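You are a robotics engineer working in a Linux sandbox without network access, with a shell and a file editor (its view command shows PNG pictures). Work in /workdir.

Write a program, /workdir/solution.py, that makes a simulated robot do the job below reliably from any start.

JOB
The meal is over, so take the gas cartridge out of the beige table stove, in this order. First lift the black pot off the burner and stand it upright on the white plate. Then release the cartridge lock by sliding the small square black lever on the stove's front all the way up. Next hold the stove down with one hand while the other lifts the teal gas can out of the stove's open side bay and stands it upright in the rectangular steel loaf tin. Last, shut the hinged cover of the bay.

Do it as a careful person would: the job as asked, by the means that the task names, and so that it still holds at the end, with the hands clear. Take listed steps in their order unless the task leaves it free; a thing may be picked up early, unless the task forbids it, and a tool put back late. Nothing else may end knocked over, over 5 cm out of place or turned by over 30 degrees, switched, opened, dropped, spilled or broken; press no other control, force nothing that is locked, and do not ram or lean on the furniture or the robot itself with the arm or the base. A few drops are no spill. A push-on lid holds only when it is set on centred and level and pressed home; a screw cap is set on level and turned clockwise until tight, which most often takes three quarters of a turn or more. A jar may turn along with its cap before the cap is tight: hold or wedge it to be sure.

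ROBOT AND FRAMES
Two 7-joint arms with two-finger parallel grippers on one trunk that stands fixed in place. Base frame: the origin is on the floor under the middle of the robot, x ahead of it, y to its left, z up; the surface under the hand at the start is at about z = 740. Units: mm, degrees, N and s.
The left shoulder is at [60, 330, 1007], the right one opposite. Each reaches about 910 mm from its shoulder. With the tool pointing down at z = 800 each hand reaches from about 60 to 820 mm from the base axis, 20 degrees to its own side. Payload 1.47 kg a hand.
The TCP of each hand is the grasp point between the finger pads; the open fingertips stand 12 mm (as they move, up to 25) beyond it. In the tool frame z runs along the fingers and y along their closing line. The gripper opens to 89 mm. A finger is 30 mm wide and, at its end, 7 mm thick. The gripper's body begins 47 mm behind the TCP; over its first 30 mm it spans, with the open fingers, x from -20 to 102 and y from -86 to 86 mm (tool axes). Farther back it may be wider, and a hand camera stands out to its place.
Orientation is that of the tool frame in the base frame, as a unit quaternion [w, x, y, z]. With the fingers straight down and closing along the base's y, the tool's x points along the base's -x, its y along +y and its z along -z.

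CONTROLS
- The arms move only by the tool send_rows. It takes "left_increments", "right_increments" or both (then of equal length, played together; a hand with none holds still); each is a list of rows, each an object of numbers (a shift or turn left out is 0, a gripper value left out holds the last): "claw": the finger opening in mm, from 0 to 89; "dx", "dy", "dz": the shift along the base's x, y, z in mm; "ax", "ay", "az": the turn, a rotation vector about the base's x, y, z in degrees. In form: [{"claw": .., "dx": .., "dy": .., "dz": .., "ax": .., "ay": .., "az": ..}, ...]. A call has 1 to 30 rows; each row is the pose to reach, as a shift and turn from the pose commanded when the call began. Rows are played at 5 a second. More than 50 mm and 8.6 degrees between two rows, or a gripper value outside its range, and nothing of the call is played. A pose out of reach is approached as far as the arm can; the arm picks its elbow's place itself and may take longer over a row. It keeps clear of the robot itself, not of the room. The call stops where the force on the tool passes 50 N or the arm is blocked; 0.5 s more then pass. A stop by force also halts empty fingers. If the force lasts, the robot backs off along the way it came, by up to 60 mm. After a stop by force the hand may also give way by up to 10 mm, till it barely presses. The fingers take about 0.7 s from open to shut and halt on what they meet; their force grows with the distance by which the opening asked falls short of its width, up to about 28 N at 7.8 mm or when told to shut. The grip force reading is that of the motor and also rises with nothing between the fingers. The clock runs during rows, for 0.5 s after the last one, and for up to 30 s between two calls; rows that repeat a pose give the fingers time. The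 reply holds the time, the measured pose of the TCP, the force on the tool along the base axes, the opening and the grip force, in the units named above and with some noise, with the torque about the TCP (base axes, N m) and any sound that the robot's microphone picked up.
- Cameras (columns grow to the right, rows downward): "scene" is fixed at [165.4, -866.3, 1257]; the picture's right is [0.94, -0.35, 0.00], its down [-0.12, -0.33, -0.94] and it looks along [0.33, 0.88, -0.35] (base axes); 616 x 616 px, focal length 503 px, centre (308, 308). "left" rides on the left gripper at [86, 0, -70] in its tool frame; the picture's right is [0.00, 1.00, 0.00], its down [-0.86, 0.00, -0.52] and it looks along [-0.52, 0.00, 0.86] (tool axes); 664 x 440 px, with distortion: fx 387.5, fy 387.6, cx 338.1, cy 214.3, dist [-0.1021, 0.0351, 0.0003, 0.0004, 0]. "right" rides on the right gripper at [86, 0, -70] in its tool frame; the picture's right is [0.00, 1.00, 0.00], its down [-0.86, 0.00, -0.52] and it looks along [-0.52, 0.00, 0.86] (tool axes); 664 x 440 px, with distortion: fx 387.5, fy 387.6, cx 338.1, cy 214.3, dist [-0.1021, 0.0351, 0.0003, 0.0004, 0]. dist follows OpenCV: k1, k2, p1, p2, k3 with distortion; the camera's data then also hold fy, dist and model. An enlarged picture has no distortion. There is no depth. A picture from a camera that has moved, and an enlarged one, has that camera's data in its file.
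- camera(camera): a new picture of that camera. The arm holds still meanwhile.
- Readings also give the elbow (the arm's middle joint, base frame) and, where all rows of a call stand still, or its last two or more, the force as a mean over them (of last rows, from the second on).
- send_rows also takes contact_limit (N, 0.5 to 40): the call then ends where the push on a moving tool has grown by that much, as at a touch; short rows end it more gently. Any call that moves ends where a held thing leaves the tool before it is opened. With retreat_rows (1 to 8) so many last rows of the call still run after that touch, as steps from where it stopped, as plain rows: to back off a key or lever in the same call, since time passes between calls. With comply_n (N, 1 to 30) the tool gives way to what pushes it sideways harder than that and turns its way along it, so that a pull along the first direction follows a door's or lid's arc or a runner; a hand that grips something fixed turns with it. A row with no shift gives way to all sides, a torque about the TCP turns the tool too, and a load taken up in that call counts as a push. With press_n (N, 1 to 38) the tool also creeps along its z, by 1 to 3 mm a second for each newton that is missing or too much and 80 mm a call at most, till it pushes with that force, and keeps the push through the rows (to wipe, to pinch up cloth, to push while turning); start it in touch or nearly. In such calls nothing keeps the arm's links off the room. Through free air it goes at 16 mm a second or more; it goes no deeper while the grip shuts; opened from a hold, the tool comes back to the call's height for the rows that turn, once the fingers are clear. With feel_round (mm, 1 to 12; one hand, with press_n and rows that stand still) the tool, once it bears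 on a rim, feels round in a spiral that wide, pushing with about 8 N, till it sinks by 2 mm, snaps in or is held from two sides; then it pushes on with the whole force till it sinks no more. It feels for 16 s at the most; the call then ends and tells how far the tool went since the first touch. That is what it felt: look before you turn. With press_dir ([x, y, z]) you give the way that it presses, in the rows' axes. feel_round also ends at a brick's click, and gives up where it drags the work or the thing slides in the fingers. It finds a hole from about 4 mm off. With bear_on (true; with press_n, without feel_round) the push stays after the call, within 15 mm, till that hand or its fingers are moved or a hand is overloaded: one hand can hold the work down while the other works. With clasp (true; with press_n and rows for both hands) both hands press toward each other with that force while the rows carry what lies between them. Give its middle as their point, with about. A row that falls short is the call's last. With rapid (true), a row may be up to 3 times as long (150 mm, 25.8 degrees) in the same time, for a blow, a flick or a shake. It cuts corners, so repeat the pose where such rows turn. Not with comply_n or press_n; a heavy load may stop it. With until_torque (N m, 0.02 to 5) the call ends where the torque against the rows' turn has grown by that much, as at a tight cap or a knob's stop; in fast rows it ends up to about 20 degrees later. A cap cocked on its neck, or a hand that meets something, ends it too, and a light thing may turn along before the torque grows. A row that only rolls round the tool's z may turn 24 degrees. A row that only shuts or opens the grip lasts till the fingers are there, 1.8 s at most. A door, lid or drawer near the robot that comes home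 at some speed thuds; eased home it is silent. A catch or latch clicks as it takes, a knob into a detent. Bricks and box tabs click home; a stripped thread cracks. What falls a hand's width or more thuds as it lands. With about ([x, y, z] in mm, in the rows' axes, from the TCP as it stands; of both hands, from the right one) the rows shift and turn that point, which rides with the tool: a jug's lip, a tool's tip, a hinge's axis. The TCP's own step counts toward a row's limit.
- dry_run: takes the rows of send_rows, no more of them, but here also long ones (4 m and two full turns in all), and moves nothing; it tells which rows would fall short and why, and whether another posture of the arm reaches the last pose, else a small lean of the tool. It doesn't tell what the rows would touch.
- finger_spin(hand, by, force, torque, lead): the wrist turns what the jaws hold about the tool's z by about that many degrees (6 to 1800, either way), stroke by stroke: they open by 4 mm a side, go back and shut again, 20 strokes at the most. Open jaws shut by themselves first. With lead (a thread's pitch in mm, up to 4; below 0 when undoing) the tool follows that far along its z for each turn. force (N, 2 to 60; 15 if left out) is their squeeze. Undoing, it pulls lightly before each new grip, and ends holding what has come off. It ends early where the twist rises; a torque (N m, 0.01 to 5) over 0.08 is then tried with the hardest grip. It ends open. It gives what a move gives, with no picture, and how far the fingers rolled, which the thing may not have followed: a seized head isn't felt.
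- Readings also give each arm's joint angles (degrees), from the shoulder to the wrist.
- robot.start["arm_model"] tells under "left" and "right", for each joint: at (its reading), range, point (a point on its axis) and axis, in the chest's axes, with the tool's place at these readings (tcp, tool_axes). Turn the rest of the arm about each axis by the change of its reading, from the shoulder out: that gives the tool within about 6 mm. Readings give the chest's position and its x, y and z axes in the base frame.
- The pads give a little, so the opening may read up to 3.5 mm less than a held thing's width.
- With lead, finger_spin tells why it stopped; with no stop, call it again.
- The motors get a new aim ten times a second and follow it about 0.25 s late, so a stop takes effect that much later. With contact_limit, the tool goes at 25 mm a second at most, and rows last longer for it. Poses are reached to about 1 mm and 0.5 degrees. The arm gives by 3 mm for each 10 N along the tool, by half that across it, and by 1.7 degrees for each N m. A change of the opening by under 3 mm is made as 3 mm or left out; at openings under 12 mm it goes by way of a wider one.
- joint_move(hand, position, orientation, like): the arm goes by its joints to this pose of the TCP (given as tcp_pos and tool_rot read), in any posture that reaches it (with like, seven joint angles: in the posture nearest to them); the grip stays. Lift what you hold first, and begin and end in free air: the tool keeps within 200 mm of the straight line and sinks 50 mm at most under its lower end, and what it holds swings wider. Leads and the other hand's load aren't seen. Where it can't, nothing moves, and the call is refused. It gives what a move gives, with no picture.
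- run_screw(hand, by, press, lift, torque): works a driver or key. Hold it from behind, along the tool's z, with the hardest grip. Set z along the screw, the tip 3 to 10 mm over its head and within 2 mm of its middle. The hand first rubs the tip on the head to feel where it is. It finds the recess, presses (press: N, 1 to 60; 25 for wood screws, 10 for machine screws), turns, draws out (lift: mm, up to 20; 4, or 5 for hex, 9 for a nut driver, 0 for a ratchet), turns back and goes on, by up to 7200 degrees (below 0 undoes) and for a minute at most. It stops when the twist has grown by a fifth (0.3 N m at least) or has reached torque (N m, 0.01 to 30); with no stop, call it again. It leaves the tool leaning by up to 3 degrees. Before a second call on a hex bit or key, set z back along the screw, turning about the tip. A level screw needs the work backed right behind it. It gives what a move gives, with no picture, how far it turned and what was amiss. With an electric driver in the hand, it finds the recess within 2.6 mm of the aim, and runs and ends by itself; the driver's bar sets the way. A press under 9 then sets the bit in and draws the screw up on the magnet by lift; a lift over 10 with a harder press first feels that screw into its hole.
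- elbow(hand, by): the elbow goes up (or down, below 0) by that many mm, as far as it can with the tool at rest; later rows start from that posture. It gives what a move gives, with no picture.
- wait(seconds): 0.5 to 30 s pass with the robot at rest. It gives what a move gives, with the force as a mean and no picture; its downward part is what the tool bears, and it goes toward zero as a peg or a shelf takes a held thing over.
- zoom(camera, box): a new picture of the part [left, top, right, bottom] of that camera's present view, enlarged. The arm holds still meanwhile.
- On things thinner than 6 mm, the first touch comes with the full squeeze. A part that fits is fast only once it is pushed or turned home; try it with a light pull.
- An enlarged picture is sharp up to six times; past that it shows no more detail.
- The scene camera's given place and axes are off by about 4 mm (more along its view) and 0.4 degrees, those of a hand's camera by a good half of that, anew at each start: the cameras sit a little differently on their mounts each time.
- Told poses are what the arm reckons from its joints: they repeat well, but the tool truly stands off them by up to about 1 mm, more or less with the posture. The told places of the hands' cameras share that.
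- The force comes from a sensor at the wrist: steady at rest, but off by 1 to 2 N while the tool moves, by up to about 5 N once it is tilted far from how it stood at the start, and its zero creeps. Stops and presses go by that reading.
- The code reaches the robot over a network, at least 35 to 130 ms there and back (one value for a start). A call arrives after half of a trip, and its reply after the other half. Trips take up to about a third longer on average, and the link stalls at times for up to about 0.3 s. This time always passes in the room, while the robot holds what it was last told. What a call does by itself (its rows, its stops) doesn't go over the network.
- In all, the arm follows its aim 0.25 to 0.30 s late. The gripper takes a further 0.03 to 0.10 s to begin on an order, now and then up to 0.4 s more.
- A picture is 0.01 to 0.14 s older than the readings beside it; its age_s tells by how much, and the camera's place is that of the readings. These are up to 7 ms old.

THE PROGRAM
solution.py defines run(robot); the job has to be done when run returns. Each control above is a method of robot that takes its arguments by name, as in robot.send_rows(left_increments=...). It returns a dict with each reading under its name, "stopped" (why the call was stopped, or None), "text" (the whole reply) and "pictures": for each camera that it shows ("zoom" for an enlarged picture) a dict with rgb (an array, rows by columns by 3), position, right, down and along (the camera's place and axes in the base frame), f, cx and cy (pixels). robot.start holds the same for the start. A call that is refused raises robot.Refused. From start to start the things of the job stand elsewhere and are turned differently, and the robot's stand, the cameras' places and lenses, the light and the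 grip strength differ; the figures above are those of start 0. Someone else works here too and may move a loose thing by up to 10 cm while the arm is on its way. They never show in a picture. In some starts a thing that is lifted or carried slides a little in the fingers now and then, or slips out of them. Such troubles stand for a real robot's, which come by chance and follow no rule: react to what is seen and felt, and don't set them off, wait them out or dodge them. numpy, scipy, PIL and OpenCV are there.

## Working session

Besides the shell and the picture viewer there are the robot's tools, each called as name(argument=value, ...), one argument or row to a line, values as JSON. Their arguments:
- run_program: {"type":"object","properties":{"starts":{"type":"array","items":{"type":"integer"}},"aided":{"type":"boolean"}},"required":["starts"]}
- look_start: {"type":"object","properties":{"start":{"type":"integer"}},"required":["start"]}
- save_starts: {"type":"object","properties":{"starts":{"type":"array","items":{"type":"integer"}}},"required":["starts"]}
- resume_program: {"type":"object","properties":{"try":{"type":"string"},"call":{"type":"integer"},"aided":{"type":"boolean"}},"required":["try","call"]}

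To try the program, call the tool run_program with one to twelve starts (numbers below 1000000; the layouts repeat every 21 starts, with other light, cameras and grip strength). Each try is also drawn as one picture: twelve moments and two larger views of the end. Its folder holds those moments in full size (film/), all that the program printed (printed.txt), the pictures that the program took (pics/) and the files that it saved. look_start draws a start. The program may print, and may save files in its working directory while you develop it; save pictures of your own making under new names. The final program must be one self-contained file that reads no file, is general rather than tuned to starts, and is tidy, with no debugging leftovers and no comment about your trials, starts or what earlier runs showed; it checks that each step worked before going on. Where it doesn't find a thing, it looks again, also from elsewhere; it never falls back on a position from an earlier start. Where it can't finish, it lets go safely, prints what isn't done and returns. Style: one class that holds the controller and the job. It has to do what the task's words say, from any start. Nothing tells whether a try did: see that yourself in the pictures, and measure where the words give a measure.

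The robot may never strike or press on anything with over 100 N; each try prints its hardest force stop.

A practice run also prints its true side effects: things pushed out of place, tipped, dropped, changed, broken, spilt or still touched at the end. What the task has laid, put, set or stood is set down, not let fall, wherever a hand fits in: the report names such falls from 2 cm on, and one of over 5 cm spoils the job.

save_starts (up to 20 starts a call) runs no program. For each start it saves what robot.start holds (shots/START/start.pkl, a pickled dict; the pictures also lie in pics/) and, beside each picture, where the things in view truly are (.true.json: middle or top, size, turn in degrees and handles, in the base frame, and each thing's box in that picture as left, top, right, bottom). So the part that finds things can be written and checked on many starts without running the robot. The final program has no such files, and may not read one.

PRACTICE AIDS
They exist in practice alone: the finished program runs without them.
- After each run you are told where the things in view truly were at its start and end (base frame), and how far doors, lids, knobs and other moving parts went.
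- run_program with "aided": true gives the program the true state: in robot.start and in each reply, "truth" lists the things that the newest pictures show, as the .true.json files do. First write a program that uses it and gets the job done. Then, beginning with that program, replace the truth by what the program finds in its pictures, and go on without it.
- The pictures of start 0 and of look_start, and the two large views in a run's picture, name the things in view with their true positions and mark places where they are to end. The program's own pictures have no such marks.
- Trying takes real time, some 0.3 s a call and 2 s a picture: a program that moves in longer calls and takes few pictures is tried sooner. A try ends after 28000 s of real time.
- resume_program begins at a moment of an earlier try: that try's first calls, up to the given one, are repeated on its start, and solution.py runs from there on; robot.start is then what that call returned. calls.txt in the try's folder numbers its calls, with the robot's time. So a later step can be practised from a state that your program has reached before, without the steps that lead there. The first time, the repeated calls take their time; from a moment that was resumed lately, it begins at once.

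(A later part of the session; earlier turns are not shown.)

```bash
cd /workdir && cmp dev/main.py solution.py && echo same; wc -l solution.py; sed -n 1,380p solution.py
```

```text
same
1034 solution.py
"""Take the gas cartridge out of the table stove.

Lengths are in mm and angles in degrees. A thing's pose is [x, y, z, lean about x, lean about y, yaw]
in the base frame. The stove's own axes: x from its front to its back, y to its left, z up from its feet.
"""
from types import SimpleNamespace

import cv2
import numpy as np
from scipy.ndimage import map_coordinates
from scipy.optimize import least_squares
from scipy.spatial.transform import Rotation

HANDS = ('left', 'right')
UP = np.array([0.0, 0.0, 1.0])
CAMERA_AT = np.array([86.0, 0.0, -70.0])
CAMERA_ALONG = np.array([-0.516, 0.0, 0.856])
CAMERA_DOWN_TILT = 31
GRIP_HEADING = -18

# Heights above the table.
FREE_AIR = 290
SURVEY_HEIGHT = 380
POT_CARRY = 143
CAN_CARRY = 190

STOVE_HALF = (130.0, 165.0)
STOVE_TOP = 82.0
BAY = (-104.5, 109.2, -154.1, -78.0)
BURNER = (0, 45, 108)
CAN_SEAT = (2, -116, 12)
LEVER_GRIP = (-160, -47, 48)
LEVER_TRAVEL = 25
LOCK_CLAW = (-65.5, -46.0, -127.0, -79.0)
HOLD_SPOT = (-105, 122, 104)
COVER_HANDLE = (-18.5, 21.0, -82.0, -74.5)
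COVER_PATH = ((-175, 165), (-140, 160), (-118, 145), (-105, 125))
COVER_SHUT = (-50, -105, 112)

POT_PROFILE = np.array([(45, 0), (54, 8), (67.5, 18), (73, 24), (76.8, 30), (79, 42), (80.3, 54),
                        (80.3, 66), (78.7, 78)])
POT_MOUTH = (71.6, 78.5)
POT_GRIP = (0, 71.5, 53)
POT_WALL_SLOPE = 6
POT_SAG = 3
PLATE_RIM = (85.0, 23.0)
PLATE_FLOOR = 8
TIN_HALF = (37.5, 80.0)
TIN_RIM = 60.0
CAN_RADIUS = 31.9
CAN_SHOULDER = 161.3
CAN_NOZZLE = (3.1, 31.9)
CAN_GRIP = (-9, 0, -15)

# Where else a thing may be when it has slid in the fingers, or has been nudged.
SLID = ((0, 0, -12), (0, 0, -24), (0, 0, -36), (0, 0, -48))
NUDGED = ((18, 0, 0), (-18, 0, 0), (0, 18, 0), (0, -18, 0))

# Kinds of edge: weights for the outward rise in brightness, in warmth, and for any change in brightness.
DARK_EDGE = (0.7, 0, 0.3)
PALE_EDGE = (-1, 1, 0)
STEEL_EDGE = (0, 2.5, 0.15)
ANY_EDGE = (0, 1.5, 1)


def unit(vector):
    return np.asarray(vector, float) / np.linalg.norm(vector)


def turn(vector):
    return Rotation.from_rotvec(vector, degrees=True).as_matrix()


def yaw(angle):
    return turn(UP * angle)


def azimuth(vector):
    return np.degrees(np.arctan2(vector[1], vector[0]))


def apart(a, b):
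    return np.hypot(a[0] - b[0], a[1] - b[1])


def at_height(point, z):
    return np.array([point[0], point[1], z], float)


def ring(count):
    angles = np.arange(count) * 2 * np.pi / count
    return np.stack([np.cos(angles), np.sin(angles), np.zeros(count)], 1)


def pointing(heading, tilt):
    """Tool axes with the fingers down, leaning by tilt toward heading, and the camera on the far side."""
    return yaw(heading) @ turn([0, -tilt, 0]) @ np.diag([1.0, -1.0, -1.0])


def axes_of(pose):
    return turn([pose[3], pose[4], 0]) @ yaw(pose[5])


class StoveJob:
    def __init__(self, robot):
        self.robot = robot
        self.state = dict(robot.start)
        self.arms = {hand: self.read_arm(hand) for hand in HANDS}
        self.mounts = {hand: np.zeros(6) for hand in HANDS}
        self.loads = {}
        self.table = 740.0
        self.stove = self.plate = self.tin = self.pot = self.can = None
        self.pot_heading = self.can_heading = None
        # A thing is sought as a patch of its colour within its outline at its level, with at least the score.
        # Its edges then have to fit better than `near` at an expected place, or than `anywhere` in a search.
        self.models = {
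            'stove': SimpleNamespace(
                shape=self.stove_shape, colour='white', origin=0, level=STOVE_TOP, yaws=range(-30, 31, 3),
                spread=(4, 4, 2, 0, 0, 2), score=0.3, near=0.45, anywhere=0.45,
                outline=lambda x, y: np.maximum(self.box_distance(x, y, *STOVE_HALF),
                                                -self.box_distance(x, y - CAN_SEAT[1], 107, 38))),
            'pot': SimpleNamespace(
                shape=self.pot_shape, colour='dark', origin=0, level=62, yaws=(0,),
                spread=(5, 5, 6, 3, 3, 0), score=0.3, near=0.35, anywhere=0.38,
                outline=lambda x, y: np.hypot(x, y) - 81),
            'plate': SimpleNamespace(
                shape=self.plate_shape, colour='china', origin=0, level=PLATE_RIM[1], yaws=(0,),
                spread=(4, 4, 0.5, 0, 0, 0), score=0.45, near=0.5, anywhere=0.5,
                outline=lambda x, y: np.hypot(x, y) - PLATE_RIM[0]),
            'tin': SimpleNamespace(
                shape=self.tin_shape, colour='grey', origin=0, level=TIN_RIM, yaws=range(0, 180, 6),
                spread=(4, 4, 0.5, 0, 0, 3), score=0.5, near=0.3, anywhere=0.33,
                outline=lambda x, y: self.box_distance(x, y, *TIN_HALF)),
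            'can': SimpleNamespace(
                shape=self.can_shape, colour='dome', origin=CAN_SHOULDER, level=CAN_SHOULDER, yaws=(0,),
                spread=(4, 4, 6, 1.5, 1.5, 0), score=0.2, near=0.43, anywhere=0.55,
                outline=lambda x, y: np.hypot(x, y) - CAN_RADIUS),
        }

    # ---------------------------------------------------------------- the job

    def run(self):
        steps = [('find the stove, the plate and the tin', self.survey, 2),
                 ('stand the pot on the plate', self.move_pot, 5),
                 ('slide the lock lever up', self.release_lock, 3),
                 ('stand the gas can in the tin', self.move_can, 5),
                 ('shut the cover', self.shut_cover, 3)]
        for index, (_, step, tries) in enumerate(steps):
            problem = self.attempt(step, tries)
            if problem:
                print(f'Stopped because {problem}. Not done: ' + '; '.join(s[0] for s in steps[index:]) + '.')
                return
        self.withdraw()
        print('The pot is on the plate, the gas can is in the tin and the cover is shut.')

    def attempt(self, step, tries):
        """Run a step until it has checked its own success; return what went wrong if it never does."""
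        problem = None
        for number in range(tries):
            try:
                step(number)
                return None
            except (RuntimeError, self.robot.Refused) as error:
                problem = str(error)
                self.withdraw()
        return problem

    def survey(self, _):
        """Find the things, and use the stove to correct how the hand cameras sit on their mounts."""
        height, down = self.table + SURVEY_HEIGHT, pointing(0, CAMERA_DOWN_TILT)
        self.travel('right', (400, -300, height), down)
        near = [self.look_from('left', (400, 150, height), down), self.look_from('right', (400, -150, height), down)]
        self.stove = self.find('stove', near, 'right', (420, 30))
        far = [self.look_from('left', (720, 200, height), pointing(0, 36))]
        for heading, tilt, distance in ((-30, 40, 330), (25, 31, 400), (75, 36, 310)):
            axes = pointing(self.stove[5] + heading, tilt)
            near += self.looks_from('right', [self.on_stove(-20, -40, STOVE_TOP)], axes, distance)
        far.append(self.look_from('right', (720, -170, height), pointing(0, 36)))
        self.calibrate(near)
        views = [self.remount(view, self.mounts[view['hand']]) for view in near[:2] + far]
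        self.plate = self.find('plate', views, 'left', (750, 150))
        self.tin = self.find('tin', views, 'right', (750, -150))
        self.pot = np.r_[self.on_stove(*BURNER), 0, 0, 0]
        self.can = np.r_[self.on_stove(*CAN_SEAT) + UP * CAN_SHOULDER, 0, 0, 0]
        self.pot_heading = self.can_heading = self.stove[5] + GRIP_HEADING

    def move_pot(self, _):
        self.find_pot()
        self.grip_pot()
        if apart(self.pot, self.plate) > 2 * PLATE_RIM[0]:
            self.find_plate()
        else:
            self.look_at_plate()
        self.lift_pot()
        self.place_pot()
        if not self.pot_on_plate():
            raise RuntimeError('the pot does not stand upright in the middle of the plate')
        self.park('left')

    def release_lock(self, number):
        """Slide the lever to its upper stop; a stiff lever is worked with the stove held down."""
        self.find_tin()
        self.find_stove()
        if number:
            self.hold_stove()
        axes = pointing(self.stove[5], CAMERA_DOWN_TILT)
        grip = self.on_stove(*LEVER_GRIP)
        above = self.on_stove(-205, LEVER_GRIP[1], 185)
        self.go('right', above, axes, claw=44)
        self.go('right', self.on_stove(-172, LEVER_GRIP[1], 75), axes)
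        if self.touch('right', grip, 5):
            raise RuntimeError('something is in the way of the lever')
        self.move('right', claw=0, rest=4, comply_n=2)
        width, start = self.width('right'), self.position('right')
        stiffness = 15 * number
        self.touch('right', start + UP * (LEVER_TRAVEL - 4), 7 + stiffness)
        self.touch('right', start + UP * (LEVER_TRAVEL + 7), 5 + stiffness, step=2)
        rise = self.position('right')[2] - start[2]
        self.move('right', claw=44, rest=1)
        self.go('right', above, axes)
        if not 20 < width < 29:
            raise RuntimeError('the fingers did not close on the lever')
        if rise < LEVER_TRAVEL - 2.5:
            raise RuntimeError('the lever did not go all the way up')
        view = self.find_stove()
        if self.fit(view, self.claw_shape, self.stove, (1, 1, 1, 0, 0, 0)).quality > 0.45:
            raise RuntimeError('the lock is still shut')

    def move_can(self, number):
        if number:
            self.find_stove()
        self.hold_stove()
        self.find_can()
        self.pick_can()
        self.place_can()
        self.find_can()
        if not self.can_in_tin():
            raise RuntimeError('the gas can does not stand upright in the tin')
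        self.park('left')

    def shut_cover(self, number):
        """Push the cover over from behind with the shut fingers and press it home."""
        if number and self.cover_is_shut(self.look_at_stove()):
            return
        self.find_stove()
        axes, along = pointing(self.stove[5], 15), COVER_SHUT[0]
        self.go('right', self.on_stove(along, -225, 260), axes, claw=0)
        self.go('right', self.on_stove(along, -225, 165), axes)
        for side, height in COVER_PATH:
            if self.touch('right', self.on_stove(along, side, height), 12):
                raise RuntimeError('the cover is blocked')
        shut = self.on_stove(*COVER_SHUT)
        self.touch('right', shut - UP * 10, 8, step=1.2)
        gap = self.position('right')[2] - shut[2]
        self.go('right', shut + UP * 60)
        if gap > 4 or not self.cover_is_shut(self.look_at_stove()):
            raise RuntimeError('the cover is not shut')

    # ---------------------------------------------------------------- the pot

    def find_pot(self):
        axes = pointing(self.pot_heading, 30)
        view = self.look_from('left', self.aim(axes, self.pot[:3] + UP * 78, 220), axes, claw=89)
        seen = self.fit_model(view, 'pot', self.pot, NUDGED)
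        if seen is None:
            floors = (self.table, self.on_stove(*BURNER)[2])
            seen = self.find('pot', [view], 'left', self.pot, floors)
        self.pot = seen

    def grip_pot(self):
        """Pinch the pot's wall on its left side, as deep as its rounded bottom allows."""
        if np.hypot(*self.pot[3:5]) > 25:
            raise RuntimeError('the pot is not upright')
        frame = axes_of(self.pot) @ yaw(self.pot_heading)
        axes = frame @ turn([-POT_WALL_SLOPE, 0, 0]) @ pointing(0, 30)
        grip = self.pot[:3] + frame @ POT_GRIP
        self.go('left', grip + frame[:, 2] * 66, axes, claw=45, rest=2)
        if self.touch('left', grip, 6):
            raise RuntimeError('the fingers met the pot\'s rim')
        self.grasp('left', 'pot', widths=(6, 20), opening=35)

    def lift_pot(self):
        """Lift the pot, rolling the hand against the sag of the one-sided load."""
        axes = turn(yaw(self.pot_heading) @ [-POT_SAG, 0, 0]) @ self.rotation('left')
        lifted = self.pot + np.r_[UP * 35, 0, 0, 0]
        self.go('left', self.position('left') + UP * 35, axes, step=8, rest=1)
        self.note_load('left', lifted)
        if self.force('left')[2] > -4:
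            raise RuntimeError('the pot does not hang in the hand')

    def place_pot(self):
        """Stand the pot on the plate; if the plate has been moved, take the pot out of the view and look for it."""
        for _ in range(3):
            if self.seat_pot():
                self.release('left')
                self.go('left', self.position('left') + (-10, 0, 110))
                return
            self.carry_pot(self.on_stove(*BURNER), self.stove[5] + GRIP_HEADING)
            self.find_plate()
        raise RuntimeError('the pot does not come to rest on the plate')

    def seat_pot(self):
        """Bring the pot down by stages, watched by the right hand; tell whether it rests in the plate's middle."""
        heading = self.reach_heading('left', self.plate) + 22
        self.carry_pot(self.plate, heading)
        for height in (45, 30):
            if not self.watch_pot():
                return False
            self.carry('left', self.plate[:3] + UP * height, heading)
        return (self.lower('left', self.plate[:3] + UP * PLATE_FLOOR, 7) and self.watch_pot()
                and apart(self.pot, self.plate) < 14)

    def carry_pot(self, goal, heading):
        """Carry the pot above the burner's height, giving the standing gas can a wide berth."""
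        height = self.table + POT_CARRY
        start = self.load_foot('left')
        stations = [start] if start[2] < height - 15 else []
        if min(apart(point, self.can) for point in np.linspace(start, goal[:3], 30)) < 135:
            stations.append(self.on_stove(140, BURNER[1], 0))
        for point in stations:
            self.carry('left', at_height(point, height), self.heading('left'))
        self.carry('left', at_height(goal, height), heading)

    def watch_pot(self):
        """See how the pot hangs in the hand; tell whether the plate is still in its place."""
        view = self.look('right')
        self.measure_load('left', view)
        plate = self.fit_model(self.hide_pot(view), 'plate', self.plate)
        if plate is not None:
            self.plate = plate
        return plate is not None

    def find_plate(self):
        for _ in range(3):
            expected = self.plate
            view = self.look_at_plate()
            self.plate = self.find('plate', [view], 'right', self.plate)
            if apart(self.plate, expected) < 25:
                return
        raise RuntimeError('the plate does not stay in its place')

    def look_at_plate(self):
        """Look at the plate from the right, clear of the way that the left hand comes."""
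        axes = pointing(50, 62)
        for distance in (400, 450, 500, 560):
            position = self.aim(axes, self.plate[:3] + UP * 60, distance)
            if self.posture('right', position, axes)[1] < 2:
                break
        return self.look_from('right', position, axes)

    def pot_on_plate(self):
        view = self.look_at_plate()
        pot = self.fit_model(view, 'pot', self.pot)
        if pot is None:
            return False
        self.pot = pot
        plate = self.fit_model(self.hide_pot(view), 'plate', self.plate)
        return (plate is not None and apart(pot, plate) < 14 and np.hypot(*pot[3:5]) < 7
                and abs(pot[2] - plate[2] - PLATE_FLOOR) < 8)

    def hide_pot(self, view):
        solid = np.vstack([ring(24) * radius + UP * height for radius, height in POT_PROFILE])
        return self.hide(view, solid @ axes_of(self.pot).T + self.pot[:3])

    # ---------------------------------------------------------------- the stove

    def on_stove(self, x, y, z):
        return self.stove[:3] + yaw(self.stove[5]) @ (x, y, z)

    def look_at_stove(self):
        return self.look_from('right', self.on_stove(-80, -70, 330), pointing(self.stove[5], CAMERA_DOWN_TILT), claw=89)

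    def find_stove(self):
        view = self.look_at_stove()
        stove = self.fit_model(view, 'stove', self.stove)
        if stove is None:
            stove = self.find('stove', [view], 'right', self.stove)
        if apart(self.can, self.on_stove(*CAN_SEAT)) < 30:
            self.can[:2] += stove[:2] - self.stove[:2]
        self.stove = stove
```

```bash
cd /workdir && sed -n 380,720p solution.py
```

```text
        self.stove = stove
        return view

    def hold_stove(self):
        """Press on the stove's front left corner with the shut left fingers and keep the push."""
        spot = self.on_stove(*HOLD_SPOT)
        if np.linalg.norm(self.position('left') - spot) > 10:
            axes = pointing(self.stove[5] - 30, 0)
            self.travel('left', spot + UP * 150, axes, claw=0)
            self.go('left', spot + UP * 35)
            if self.touch('left', spot + UP * 7, 4):
                raise RuntimeError('something is in the way of the left hand')
            if not self.touch('left', spot - UP * 12, 3, step=0.8):
                raise RuntimeError('the left hand did not meet the stove')
        for _ in range(3):
            if self.force('left')[2] > 12:
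                return
            self.move('left', rest=5, press_n=18, press_dir=[0, 0, -1], bear_on=True)
        raise RuntimeError('the left hand does not press on the stove')

    def cover_is_shut(self, view):
        """Whether the cover's handle is seen where it lies when shut, and the bay's opening is not."""
        handle, bay = (self.fit(view, shape, self.stove, (1.5, 1.5, 1, 0, 0, 0)).quality
                       for shape in (self.handle_shape, self.bay_shape))
        return handle > 0.5 and bay < 0.45

    # ---------------------------------------------------------------- the gas can

    def can_grip(self, back=0):
        axes = pointing(self.can_heading, 50)
        return self.can[:3] + yaw(self.can_heading) @ CAN_GRIP - axes[:, 2] * back, axes

    def find_can(self):
        view = self.look_from('right', *self.can_grip(back=115), claw=85)
        seen = self.fit_model(view, 'can', self.can, NUDGED)
        if seen is None:
            seen = self.find('can', [view], 'right', self.can, (self.table, self.on_stove(*CAN_SEAT)[2]))
        self.can = seen

    def pick_can(self):
        """Take the can just under its shoulder and lift it straight up, clear of the open cover."""
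        if np.hypot(*self.can[3:5]) > 5:
            raise RuntimeError('the gas can is not upright')
        self.travel('right', *self.can_grip(back=115), claw=85)
        self.go('right', *self.can_grip(back=55))
        for _ in range(2):
            seen = self.fit_model(self.look('right'), 'can', self.can)
            if seen is None:
                raise RuntimeError('the gas can is not in front of the hand')
            self.can = seen
            if self.touch('right', self.can_grip()[0], 3):
                raise RuntimeError('the hand met something on its way to the gas can')
        self.hold_stove()
        self.grasp('right', 'can', widths=(55, 68), opening=85)
        if self.touch('right', self.position('right') + UP * 30, 12):
            raise RuntimeError('the gas can is stuck')
        self.go('right', self.position('right') + UP * (self.table + CAN_CARRY - self.load_foot('right')[2]), step=20)
        self.measure_load('right', self.look('right'))
        if self.position('right')[2] - self.can_grip()[0][2] > 30:
            raise RuntimeError('the gas can has slid too far down in the fingers')

    def place_can(self):
        for _ in range(3):
            self.check_tin()
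            heading = self.reach_heading('right', self.tin)
            self.carry('right', self.tin[:3] + UP * CAN_CARRY, heading)
            for offset in (0, 4, -4):
                floor = self.tin[:3] + yaw(self.tin[5]) @ (offset, 0, 2)
                self.carry('right', floor + UP * (TIN_RIM + 30), heading)
                self.measure_load('right', self.look('right'))
                self.carry('right', floor + UP * (TIN_RIM + 10), heading)
                if self.lower('right', floor, 4):
                    self.release('right')
                    self.go('right', self.position('right') - self.rotation('right')[:, 2] * 115)
                    return
                self.go('right', self.position('right') + UP * 20)
        raise RuntimeError('the gas can does not go into the tin')

    def find_tin(self):
        """Measure the tin from above, with the arm posed much as it will be to set the can in."""
        for _ in range(3):
            expected = self.tin
            axes = pointing(self.reach_heading('right', self.tin), 42)
            view = self.look_from('right', self.aim(axes, self.tin[:3] + UP * TIN_RIM, 290), axes, claw=89)
            self.tin = self.find('tin', [view], 'right', self.tin)
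            if apart(self.tin, expected) < 25:
                return
        raise RuntimeError('the tin does not stay in its place')

    def check_tin(self):
        """Look past the held can at the tin, and take up its new place if it has been moved."""
        heading = self.reach_heading('right', self.tin)
        self.carry('right', at_height(self.load_foot('right'), self.table + CAN_CARRY), self.heading('right'))
        for back, height in ((225, CAN_CARRY), (310, CAN_CARRY + 30), (150, CAN_CARRY + 30)):
            self.carry('right', self.tin[:3] + yaw(heading) @ (-back, 0, height), heading)
            view = self.look('right')
            self.measure_load('right', view)
            tin = self.locate('tin', [self.hide_can(view)], self.tin)
            if tin is not None:
                if apart(tin, self.tin) > 5 or abs((tin[5] - self.tin[5] + 90) % 180 - 90) > 5:
                    self.tin = tin
                return
        raise RuntimeError('the tin is not in sight')

    def can_in_tin(self):
        """Whether the can stands upright at the tin's floor, with the tin's rim seen around it."""
        foot = self.can[:3] - axes_of(self.can)[:, 2] * CAN_SHOULDER
        if apart(foot, self.tin) > 60 or np.hypot(*self.can[3:5]) > 5 or abs(foot[2] - self.table - 2) > 8:
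            return False
        view = self.look_from('right', *self.can_grip(back=170))
        tin = self.fit_model(self.hide_can(view), 'tin', self.tin)
        if tin is None:
            self.find_tin()
            tin = self.tin
        return np.all(np.abs((foot - tin[:3]) @ yaw(tin[5]))[:2] < np.subtract(TIN_HALF, 22))

    def hide_can(self, view):
        solid = np.vstack([ring(24) * CAN_RADIUS - UP * depth for depth in (0, CAN_SHOULDER)] + [UP * CAN_NOZZLE[1]])
        return self.hide(view, solid @ axes_of(self.can).T + self.can[:3])

    # ---------------------------------------------------------------- holding things

    def grasp(self, hand, name, widths, opening):
        self.move(hand, claw=0, rest=2)
        load = self.loads[hand] = SimpleNamespace(name=name, widths=widths, opening=opening)
        self.note_load(hand, getattr(self, name))
        load.source, load.source_heading = self.load_foot(hand), self.heading(hand)
        if not widths[0] < self.width(hand) < widths[1]:
            self.release(hand)
            raise RuntimeError(f'the fingers did not close on the {name}')

    def release(self, hand):
        self.track_load(hand)
        self.move(hand, claw=self.loads.pop(hand).opening, rest=2)

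    def note_load(self, hand, pose):
        """Keep where the foot and the axis of a held thing with this pose are in the tool frame."""
        load, axes, axis = self.loads[hand], self.rotation(hand), axes_of(pose)[:, 2]
        foot = pose[:3] - axis * self.models[load.name].origin
        load.foot, load.axis = (foot - self.position(hand)) @ axes, axis @ axes

    def load_foot(self, hand):
        return self.position(hand) + self.rotation(hand) @ self.loads[hand].foot

    def track_load(self, hand):
        """Carry the held thing's pose along with the hand."""
        load = self.loads[hand]
        axis = self.rotation(hand) @ load.axis
        origin = self.load_foot(hand) + axis * self.models[load.name].origin
        setattr(self, load.name, np.r_[origin, np.degrees(np.cross(UP, axis))])
        setattr(self, load.name + '_heading', self.heading(hand))

    def measure_load(self, hand, view):
        """See whether the held thing has slid or tilted in the fingers."""
        self.track_load(hand)
        name = self.loads[hand].name
        pose = self.fit_model(view, name, getattr(self, name), SLID)
        if pose is None:
            raise RuntimeError(f'the {name} is not seen in the fingers')
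        self.note_load(hand, pose)
        self.track_load(hand)

    def lose_load(self, hand):
        """Expect a thing that has slipped out to stand on whatever lies beneath it."""
        foot, name = self.load_foot(hand), self.loads.pop(hand).name
        x, y, _ = (foot - self.stove[:3]) @ yaw(self.stove[5])
        floor = 0 if self.box_distance(x, y, *STOVE_HALF) > 0 else CAN_SEAT[2] if y < BAY[3] else BURNER[2]
        setattr(self, name, np.r_[foot[:2], self.table + floor + self.models[name].origin, 0, 0, 0])

    def carry(self, hand, foot, heading):
        """Bring the held thing upright, with its foot to this point and the hand facing this heading."""
        load, axes = self.loads[hand], self.rotation(hand)
        axes = turn(np.degrees(np.cross(axes @ load.axis, UP))) @ axes
        axes = yaw(heading - self.heading(hand, axes)) @ axes
        self.go(hand, foot - axes @ load.foot, axes, step=25)
        if abs(self.state[f'{hand}_joint angles'][2]) > 30 and foot[2] > self.table + 100:
            self.call('elbow', hand=hand, by=200)

    def lower(self, hand, floor, limit):
        """Lower the held thing until it touches; tell whether that was at the floor's height."""
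        drop = self.load_foot(hand)[2] - floor[2]
        touched = self.touch(hand, self.position(hand) - UP * (drop + 14), limit)
        return touched and self.load_foot(hand)[2] - floor[2] < 18

    def withdraw(self):
        """Stand anything still held back where it was taken from, and take both hands up out of the way."""
        for hand in reversed(HANDS):
            for action in (self.put_back, self.park):
                try:
                    action(hand)
                except (RuntimeError, self.robot.Refused):
                    continue

    def put_back(self, hand):
        if hand not in self.loads:
            return
        load = self.loads[hand]
        if apart(self.load_foot(hand), load.source) > 10:
            height = self.table + (POT_CARRY if load.name == 'pot' else CAN_CARRY)
            self.carry(hand, at_height(self.load_foot(hand), height), self.heading(hand))
            self.carry(hand, at_height(load.source, height), load.source_heading)
        if self.load_foot(hand)[2] > load.source[2] + 3:
            self.lower(hand, load.source, 4)
        self.release(hand)
        self.go(hand, self.position(hand) - self.rotation(hand)[:, 2] * 70)

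    def park(self, hand):
        if hand not in self.loads:
            side = 300 if hand == 'left' else -300
            self.travel(hand, (400, side, self.table + SURVEY_HEIGHT), pointing(0, CAMERA_DOWN_TILT))

    # ---------------------------------------------------------------- moving

    def call(self, control, **arguments):
        """Use a control, keep its readings, and notice a held thing that has slipped out."""
        for hand in self.loads:
            self.track_load(hand)
        reply = getattr(self.robot, control)(**arguments)
        self.state.update(reply)
        for hand, load in list(self.loads.items()):
            if self.width(hand) < load.widths[0] - 3 or (
                    'left the tool' in (reply['stopped'] or '') and f'{hand}_increments' in arguments):
                self.track_load(hand)
                self.lose_load(hand)
                raise RuntimeError(f'the {load.name} slipped out of the fingers')
        return reply

    def position(self, hand):
        return np.array(self.state[f'{hand}_tcp_pos'], float)

    def rotation(self, hand):
        return Rotation.from_quat(np.roll(self.state[f'{hand}_tool_rot'], -1)).as_matrix()

    def force(self, hand):
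        return np.array(self.state[f'{hand}_ft_force'], float)

    def width(self, hand):
        return self.state[f'{hand}_width']

    def heading(self, hand, axes=None):
        return azimuth((self.rotation(hand) if axes is None else axes)[:, 1]) + 90

    def reach_heading(self, hand, point):
        return azimuth(point[:3] - self.arms[hand].points[0])

    def move(self, hand, position=None, axes=None, claw=None, step=35.0, rest=0, **options):
        """Move along a straight line; return why the move was stopped, or None."""
        for _ in range(5):
            shift = np.zeros(3) if position is None else np.subtract(position, self.position(hand))
            spin = np.zeros(3) if axes is None else self.turn_to(hand, axes)
            count = int(np.ceil(max(1, np.linalg.norm(shift) / step, np.linalg.norm(spin) / 7)))
            sent = min(count, 30 - rest)
            rows = [dict(zip(('dx', 'dy', 'dz', 'ax', 'ay', 'az'), (np.r_[shift, spin] * part / count).tolist()))
                    for part in list(range(1, sent + 1)) + [sent] * rest]
            if claw is not None:
                rows[0]['claw'] = float(claw)
            stopped = self.call('send_rows', **{f'{hand}_increments': rows}, **options)['stopped']
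            if stopped or sent == count:
                break
        return stopped

    def turn_to(self, hand, axes):
        return Rotation.from_matrix(axes @ self.rotation(hand).T).as_rotvec(degrees=True)

    def is_at(self, hand, position, axes, tolerance):
        return (np.linalg.norm(self.position(hand) - position) < tolerance
                and (axes is None or np.linalg.norm(self.turn_to(hand, axes)) < tolerance / 2))

    def go(self, hand, position, axes=None, **options):
        """A straight move through free air, which has to arrive."""
        for _ in range(2):
            if self.move(hand, position, axes, **options):
                raise RuntimeError(f'the {hand} hand was stopped on its way')
            if self.is_at(hand, position, axes, 7):
                return
        raise RuntimeError(f'the {hand} hand cannot reach its goal')

    def touch(self, hand, position, limit, step=35.0):
        """Move slowly toward a point; tell whether the hand met something on the way."""
        if self.move(hand, position, step=step, contact_limit=limit):
            return True
        if not self.is_at(hand, position, None, 7):
            raise RuntimeError(f'the {hand} hand cannot reach its goal')
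        return False

    def travel(self, hand, position, axes, claw=None):
        """Take an empty hand up into free air, across in the elbow-up posture, and down to a pose."""
        position, safe = np.array(position, float), self.table + FREE_AIR
        if self.is_at(hand, position, axes, 90) and self.position(hand)[2] > self.table + 200:
            if not self.is_at(hand, position, axes, 8) or (claw is not None and abs(claw - self.width(hand)) > 5):
                self.go(hand, position, axes, claw=claw)
            return
        if self.position(hand)[2] < safe - 10:
            inward = yaw(self.reach_heading(hand, self.position(hand))) @ (-1, 0, 0)
            stretch = max(apart(self.position(hand), self.arms[hand].points[0]) - 740, 0)
            self.go(hand, at_height(self.position(hand) + inward * stretch, safe))
        above = at_height(position, max(position[2], safe))
        joints, miss = self.posture(hand, above, axes)
        if miss > 20:
            raise RuntimeError(f'the {hand} hand cannot reach its goal')
        orientation = np.roll(Rotation.from_matrix(axes).as_quat(), 1)
        try:
            self.call('joint_move', hand=hand, position=above.tolist(), orientation=orientation.tolist(),
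                      like=joints.tolist())
        except self.robot.Refused:
            self.go(hand, above, axes)
        if not self.is_at(hand, position, axes, 5) or (claw is not None and abs(claw - self.width(hand)) > 5):
            self.go(hand, position, axes, claw=claw)

    def read_arm(self, hand):
        model = self.state['arm_model'][hand]
        axes, origin = np.array(self.state['chest axes']), np.array(self.state['chest position'])
        return SimpleNamespace(
            zero=np.array(model['at']), limits=np.array(model['range']),
            axes=np.array([unit(axis) for axis in model['axis']]) @ axes,
            points=np.array(model['point']) @ axes + origin,
            tcp=np.array(model['tcp']) @ axes + origin, tool=(np.array(model['tool_axes']) @ axes).T)

    def kinematics(self, hand, joints):
        """The TCP, the tool's axes and the Jacobian at these joint angles."""
        arm = self.arms[hand]
        rotation, shift, axes, points = np.eye(3), np.zeros(3), [], []
        for joint, axis, point in zip(turn(arm.axes * (joints - arm.zero)[:, None]), arm.axes, arm.points):
            axes.append(rotation @ axis)
            points.append(rotation @ point + shift)
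            shift = shift + rotation @ (point - joint @ point)
            rotation = rotation @ joint
        tcp = rotation @ arm.tcp + shift
        return tcp, rotation @ arm.tool, np.vstack([np.cross(axes, tcp - points).T, np.transpose(axes) * 300])

    def posture(self, hand, position, axes):
        """Elbow-up joint angles with little roll in upper arm and forearm, and by how much they miss the pose."""
        arm = self.arms[hand]
        swing = azimuth(position - axes[:, 2] * 246 - arm.points[0]) * arm.axes[0][2]
        dislike = np.array([0, 0, 1, 0, 0.25, 0, 0.1])
        found = []
        for roll, bend in ((0, 45), (0, -25), (60, 40), (-60, 40)):
            joints = np.array([swing, 0, 0, 120, roll, bend, 0], float)
            for pull in [100] * 45 + [0] * 15:
                tcp, tool, jacobian = self.kinematics(hand, joints)
                error = np.r_[position - tcp, Rotation.from_matrix(axes @ tool.T).as_rotvec() * 300]
```

```bash
cd /workdir && sed -n 720,1100p solution.py
```

```text
                error = np.r_[position - tcp, Rotation.from_matrix(axes @ tool.T).as_rotvec() * 300]
                change = np.linalg.solve(jacobian.T @ jacobian + np.diag(pull * dislike + 400),
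                                         jacobian.T @ error - pull * dislike * np.radians(joints))
                change *= 0.3 / max(np.abs(change).max(), 0.3)
                joints = np.clip(joints + np.degrees(change), arm.limits[:, 0] + 5, arm.limits[:, 1] - 5)
            miss = np.linalg.norm(error)
            found.append((2 * miss + dislike @ np.radians(joints) ** 2 + 0.15 * (joints[5] < 0), joints, miss))
        return min(found, key=lambda entry: entry[0])[1:]

    # ---------------------------------------------------------------- pictures

    @staticmethod
    def aim(axes, target, distance):
        """Where the TCP has to be for the camera to look at the target from this distance."""
        return target - axes @ (CAMERA_ALONG * distance + CAMERA_AT)

    def look_from(self, hand, position, axes, claw=None):
        self.travel(hand, position, axes, claw)
        return self.look(hand)

    def looks_from(self, hand, targets, axes, distance):
        """Views of those of the targets that the hand can get to."""
        views = []
        for target in targets:
            try:
                views.append(self.look_from(hand, self.aim(axes, target, distance), axes, claw=89))
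            except RuntimeError:
                continue
        return views

    def look(self, hand):
        """A picture from the settled hand, with its colour maps and the fingers masked out."""
        self.call('wait', seconds=0.5)
        view = self.remount(self.call('camera', camera=hand)['pictures'][hand], self.mounts[hand])
        return self.prepare(view, hand)

    def prepare(self, view, hand):
        rgb = cv2.GaussianBlur(view['rgb'].astype(np.float32), (0, 0), 0.8)
        red, green, blue = np.moveaxis(np.log(rgb + 15), -1, 0)
        light, warm = np.log(rgb.mean(-1) + 25), 1.5 * red - green - 0.5 * blue
        view = dict(view, hand=hand, light=light, warm=warm, free=np.pad(np.ones_like(light[6:, 6:]), 3))
        width = self.width(hand)
        tip = 14 + (89 - width) * 0.16
        for part in (((15, 0, tip), (15, 9, tip), (15, 0, -30), (15, 18, -30)),
                     ((11, 5, -10), (11, 20, -10), (11, 0, -45), (11, 48, -45), (11, 35, -25))):
            for side in (-1, 1):
                corners = np.array([(edge * x, side * (width / 2 + y), z) for x, y, z in part for edge in (-1, 1)])
                view = self.hide(view, corners @ self.rotation(hand).T + self.position(hand))
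        wood = (view['free'] > 0) & (warm > 0.15) & (warm < 0.65) & (rgb.mean(-1) > 60)
        if wood.sum() < 500:
            wood = view['free'] > 0
        wood_light, wood_warm = np.median(light[wood]), max(np.median(warm[wood]), 0.2)
        view['white'] = np.clip((light - wood_light - 0.22) / 0.15, -1, 1)
        view['dark'] = np.clip((wood_light - light - 0.35) / 0.2, -1, 1)
        view['grey'] = np.clip((0.4 - warm / wood_warm) / 0.25, -1, 1)
        view['china'] = np.minimum(view['white'], view['grey'])
        teal = np.clip((-warm - 0.35) / 0.2, 0, 1)
        view['dome'] = view['grey'] - 7 * teal
        return view

    def hide(self, view, points):
        """The view with whatever lies within the outline of these points masked out."""
        free = view['free'].copy()
        hull = cv2.convexHull(self.project(view, points).clip(-5000, 5000).astype(np.int32))
        cv2.fillConvexPoly(free, hull, 0)
        cv2.polylines(free, [hull], True, 0, 10)
        return dict(view, free=free)

    @staticmethod
    def remount(view, correction):
        """The view with its camera shifted and turned by a correction given in the camera's own axes."""
        axes = np.array([view['right'], view['down'], view['along']], float).T
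        right, down, along = (axes @ turn(correction[3:])).T
        return dict(view, position=view['position'] + axes @ correction[:3], right=right, down=down, along=along)

    @staticmethod
    def project(view, points):
        offset = points - view['position']
        depth = np.maximum(offset @ view['along'], 1.0)
        x, y = offset @ view['right'] / depth, offset @ view['down'] / depth
        k1, k2, p1, p2, k3 = view.get('dist', np.zeros(5))
        r2 = np.minimum(x * x + y * y, 2.0)
        gain = 1 + r2 * (k1 + r2 * (k2 + r2 * k3))
        column = x * gain + 2 * p1 * x * y + p2 * (r2 + 2 * x * x)
        row = y * gain + 2 * p2 * x * y + p1 * (r2 + 2 * y * y)
        return np.stack([view['cx'] + view['f'] * column, view['cy'] + view.get('fy', view['f']) * row], -1)

    @staticmethod
    def sample(image, pixels):
        return map_coordinates(image, [pixels[..., 1], pixels[..., 0]], order=1, mode='constant')

    def calibrate(self, views):
        """Solve for the stove's pose and both cameras' mounts from the stove's edges in several views."""
        guess = np.r_[self.stove[:2], self.table, 0, 0, self.stove[5]]
        fits = [(view, self.fit(view, self.stove_shape, guess, (4, 4, 4, 0.3, 0.3, 1.5))) for view in views]
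        fits = [(view, fit) for view, fit in fits if fit.quality > self.models['stove'].near]
        if len(fits) < 3:
            raise RuntimeError('the stove is not seen well enough')
        spread = np.r_[30, 30, 1.5, 0.03, 0.03, 5, [2, 2, 2.5, 0.25, 0.25, 0.25] * 2, [0.4] * 3 * len(fits)]

        def split(scaled):
            values = scaled * spread
            return guess + values[:6], dict(zip(HANDS, values[6:18].reshape(2, 6))), values[18:].reshape(-1, 3)

        def misfit(scaled):
            pose, mounts, arm_errors = split(scaled)
            errors = [scaled]
            for (view, fit), arm_error in zip(fits, arm_errors):
                pixels = self.project(self.remount(view, mounts[view['hand']]),
                                      fit.points @ axes_of(pose).T + pose[:3] + arm_error)
                errors.append(((pixels * fit.normals).sum(1) - fit.targets) * np.sqrt(fit.weights) / 0.8)
            return np.concatenate(errors)

        self.stove, mounts, _ = split(least_squares(misfit, np.zeros(len(spread))).x)
        self.mounts, self.table = mounts, self.stove[2]

    # ---------------------------------------------------------------- finding things

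    def find(self, name, views, hand, around, floors=None):
        """A thing's pose from these views or, failing that, from new ones taken around a point."""
        pose = self.locate(name, views, floors=floors)
        for x, y in ((0, 0), (130, 0), (-130, 0), (0, 150), (0, -150), (130, 150), (130, -150)):
            if pose is not None:
                break
            target = np.array([around[0] + x, around[1] + y, self.table])
            axes = pointing(self.reach_heading(hand, target), 40)
            pose = self.locate(name, self.looks_from(hand, [target], axes, 480), floors=floors)
        if pose is None:
            raise RuntimeError(f'the {name} was not found')
        return pose

    def locate(self, name, views, expected=None, floors=None):
        """A thing's pose from its patch of colour and then its edges, or None."""
        model = self.models[name]
        guesses = [] if expected is None else [expected]
        for floor in floors or (self.table,):
            guesses += self.search(model, views, floor)
        fits = [self.fit(view, model.shape, guess, model.spread) for guess in guesses for view in views]
        best = max(fits, key=lambda fit: fit.quality, default=None)
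        return best.pose if best and best.quality > model.anywhere else None

    def fit_model(self, view, name, guess, shifts=()):
        """A thing's pose near the guess, or None; it is also tried, more loosely, at these shifts from the guess."""
        model = self.models[name]
        best = self.fit(view, model.shape, guess, model.spread)
        for shift in shifts:
            pose = guess + np.r_[shift, 0, 0, 0]
            for looseness in (2.5, 1.5):
                fit = self.fit(view, model.shape, pose, np.multiply(model.spread, looseness))
                pose = fit.pose
            if fit.quality > best.quality + 0.03:
                best = fit
        return best.pose if best.quality > model.near else None

    def search(self, model, views, floor, cell=4):
        """Rough poses at which a map of the table, seen from above, has the thing's colour within its outline."""
        if not views:
            return []
        grid = np.stack(np.meshgrid(np.arange(100, 1100, cell), np.arange(-600, 600, cell), floor + model.level,
                                    indexing='ij'), -1)[:, :, 0]
        total = seen = 0
        for view in views:
            pixels = self.project(view, grid)
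            free = self.sample(view['free'], pixels)
            total, seen = total + free * self.sample(view[model.colour], pixels), seen + free
        colour = (total / np.maximum(seen, 1)).astype(np.float32)
        patch = np.stack(np.meshgrid(*[np.arange(-240, 241, cell)] * 2, indexing='ij'), -1)
        scores = []
        for angle in model.yaws:
            distance = model.outline(*np.moveaxis(patch @ yaw(angle)[:2, :2], -1, 0))
            inside, outside = (distance > -30) & (distance < -1), (distance > 1) & (distance < 21)
            template = (inside / inside.sum() - outside / outside.sum()) / 2
            scores.append(cv2.filter2D(colour, -1, template, borderType=cv2.BORDER_CONSTANT))
        score, which, guesses = np.max(scores, 0), np.argmax(scores, 0), []
        enough = max(model.score, score.max() - 0.2)
        while score.max() > enough and len(guesses) < 3:
            peak = np.unravel_index(score.argmax(), score.shape)
            guesses.append(np.r_[grid[peak][:2], floor + model.origin, 0, 0, model.yaws[which[peak]]])
            score[np.linalg.norm(grid - grid[peak], axis=-1) < 50] = -1
        return guesses

    def fit(self, view, shape, guess, spread):
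        """Fit a shape's edges to the picture's, letting the pose stray from the guess by about the spread."""
        pose, spread = np.array(guess, float), np.array(spread, float)
        loose = np.flatnonzero(spread)
        random = np.random.default_rng(0)
        for scale in (1, 0.3, 0.05, 0.02):
            contour = self.contour(view, shape, pose, loose)
            if contour.share < 0.25:
                return SimpleNamespace(pose=pose, quality=0.0)
            slopes = contour.slopes * spread[loose]
            doubt = scale * np.sqrt((slopes ** 2).sum(1).mean())
            places, strengths = self.edges(view, contour, int(min(3 * doubt + 5, 70)))
            strayed = (pose - guess)[loose] / spread[loose]

            def match(change, width):
                return strengths * np.exp(-0.5 * ((places - (change @ slopes.T)[..., None]) / width) ** 2)

            change = np.zeros(len(loose))
            if scale > 0.1:
                trials = random.normal(size=(1500, len(loose))) * scale * 1.3
                for shrink in (0.12, 0.05, 0.02):
                    score = match(trials, max(doubt * shrink, 1.2)).max(-1).mean(-1)
                    elite = trials[np.argsort(0.004 * ((trials + strayed) ** 2).sum(1) - score)[:20]]
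                    trials = np.repeat(elite, 30, 0) + random.normal(size=(600, len(loose))) * scale * shrink * 1.5
                change = elite[0]
            for width in (2, 1.5, 1.2, 1):
                matches = match(change, width)
                weights, targets = matches.max(1), places[np.arange(len(places)), matches.argmax(1)]
                change = np.linalg.solve(slopes.T @ (slopes * weights[:, None]) + 4 * np.eye(len(loose)),
                                         slopes.T @ (weights * targets) - 4 * strayed)
            pose[loose] += change * spread[loose]
        return SimpleNamespace(pose=pose, quality=weights.mean() * min(1, contour.share / 0.4), weights=weights,
                               points=contour.points, normals=contour.normals,
                               targets=targets + (contour.pixels * contour.normals).sum(1))

    def contour(self, view, shape, pose, loose):
        """The shape's unmasked edge points in the picture, and how they move across the edge with the pose."""
        axes = axes_of(pose)
        parts = shape((view['position'] - pose[:3]) @ axes)
        points, outward, kinds = (np.vstack([np.broadcast_to(part[i], part[0].shape) for part in parts])
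                                  for i in range(3))

        def picture(local, at=pose):
            return self.project(view, local @ axes_of(at).T + at[:3])

        seen = self.sample(view['free'], picture(points)) > 0.5
        points, outward, kinds = points[seen], outward[seen], kinds[seen]
        pixels = picture(points)
        along = picture(points + np.cross(UP, outward)) - pixels
        normals = along[:, ::-1] * (1, -1) / (np.linalg.norm(along, axis=1, keepdims=True) + 1e-9)
        normals *= np.sign(((picture(points + outward) - pixels) * normals).sum(1, keepdims=True))
        slopes = np.transpose([((picture(points, pose + np.eye(6)[i] / 10) - pixels) * normals).sum(1) * 10
                               for i in loose])
        return SimpleNamespace(points=points, pixels=pixels, normals=normals, kinds=kinds, slopes=slopes,
                               share=seen.mean())

    def edges(self, view, contour, reach):
        """For each contour point, the places and strengths of the clearest edges across it, within reach."""
        steps = np.arange(-reach - 1, reach + 1.1, 0.5)
        across = contour.pixels[:, None] + steps[:, None] * contour.normals[:, None]
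        light, warm, free = (self.sample(view[key], across) for key in ('light', 'warm', 'free'))
        light, warm = light[:, 4:] - light[:, :-4], warm[:, 4:] - warm[:, :-4]
        by_light, by_warmth, by_either = contour.kinds.T[..., None]
        edge = np.maximum(by_light * light + by_warmth * warm, 0) + by_either * np.abs(light)
        edge *= free[:, 4:] * free[:, :-4] > 0.9
        before, here, after = edge[:, :-2], edge[:, 1:-1], edge[:, 2:]
        strengths = np.where((here > before) & (here >= after), here ** 2 / (here ** 2 + 0.12 ** 2), 0)
        places = steps[3:-3] + (0.25 * (before - after) / np.minimum(before + after - 2 * here, -1e-9)).clip(-1, 1)
        best = np.argsort(-strengths, axis=1)[:, :8]
        return np.take_along_axis(places, best, 1), np.take_along_axis(strengths, best, 1)

    # ---------------------------------------------------------------- shapes
    # A shape is a list of (edge points, outward directions, kind of edge), as seen from an eye in its own frame.

    @staticmethod
    def box_distance(x, y, half_x, half_y):
        return np.maximum(np.abs(x) - half_x, np.abs(y) - half_y)

    @staticmethod
    def side(middle, outward, half_length, kind, spacing):
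        along = np.linspace(-half_length, half_length, int(2 * half_length / spacing) + 2)
        return middle + along[:, None] * np.cross(UP, outward), np.array(outward, float), kind

    def rectangle(self, bounds, height, corner, kind, spacing):
        x0, x1, y0, y1 = bounds
        x, y, half_x, half_y = (x0 + x1) / 2, (y0 + y1) / 2, (x1 - x0) / 2 - corner, (y1 - y0) / 2 - corner
        return [self.side((x0, y, height), (-1, 0, 0), half_y, kind, spacing),
                self.side((x1, y, height), (1, 0, 0), half_y, kind, spacing),
                self.side((x, y0, height), (0, -1, 0), half_x, kind, spacing),
                self.side((x, y1, height), (0, 1, 0), half_x, kind, spacing)]

    @staticmethod
    def circle(radius, height, kind, count):
        return ring(count) * radius + UP * height, ring(count), kind

    def bay_shape(self, _):
        return self.rectangle(BAY, STOVE_TOP, 6, (1, 0, 0), 6)

    def stove_shape(self, eye):
        parts, rounding = self.bay_shape(eye), 8
        for outward, half, half_length in (((1, 0, 0), STOVE_HALF[0], 150), ((-1, 0, 0), STOVE_HALF[0], 150),
                                           ((0, 1, 0), STOVE_HALF[1], 115)):
            outward = np.array(outward, float)
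            middle = outward * (half - rounding) + UP * (STOVE_TOP - rounding)
            sight = eye - middle
            if sight @ outward < 0:
                grazed = middle + rounding * unit(sight[2] * outward - (sight @ outward) * UP)
                parts.append(self.side(grazed, outward, half_length, PALE_EDGE, 6))
        return parts

    def claw_shape(self, _):
        return self.rectangle(LOCK_CLAW, STOVE_TOP - 4, 2, (0, 0, 1), 2)[:3]

    def handle_shape(self, _):
        return self.rectangle(COVER_HANDLE, STOVE_TOP + 12, 1.5, (1, 0, 0), 2)

    def pot_shape(self, eye):
        outward = ring(96)
        slope = (POT_PROFILE[:, 0] - (outward @ eye)[:, None]) / np.maximum(eye[2] - POT_PROFILE[:, 1], 1)
        radius, height = POT_PROFILE[slope.argmax(1)].T[..., None]
        return [(outward * radius + UP * height, outward, DARK_EDGE), self.circle(*POT_MOUTH, DARK_EDGE, 64)]

    def plate_shape(self, _):
        return [self.circle(*PLATE_RIM, PALE_EDGE, 96)]

    def tin_shape(self, _):
        return self.rectangle((-TIN_HALF[0], TIN_HALF[0], -TIN_HALF[1], TIN_HALF[1]), TIN_RIM, 9, STEEL_EDGE, 3)

    def can_shape(self, _):
        return [self.circle(CAN_RADIUS, 0, ANY_EDGE, 72), self.circle(*CAN_NOZZLE, (-1, 0, 0), 32)]


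def run(robot):
    StoveJob(robot).run()
```

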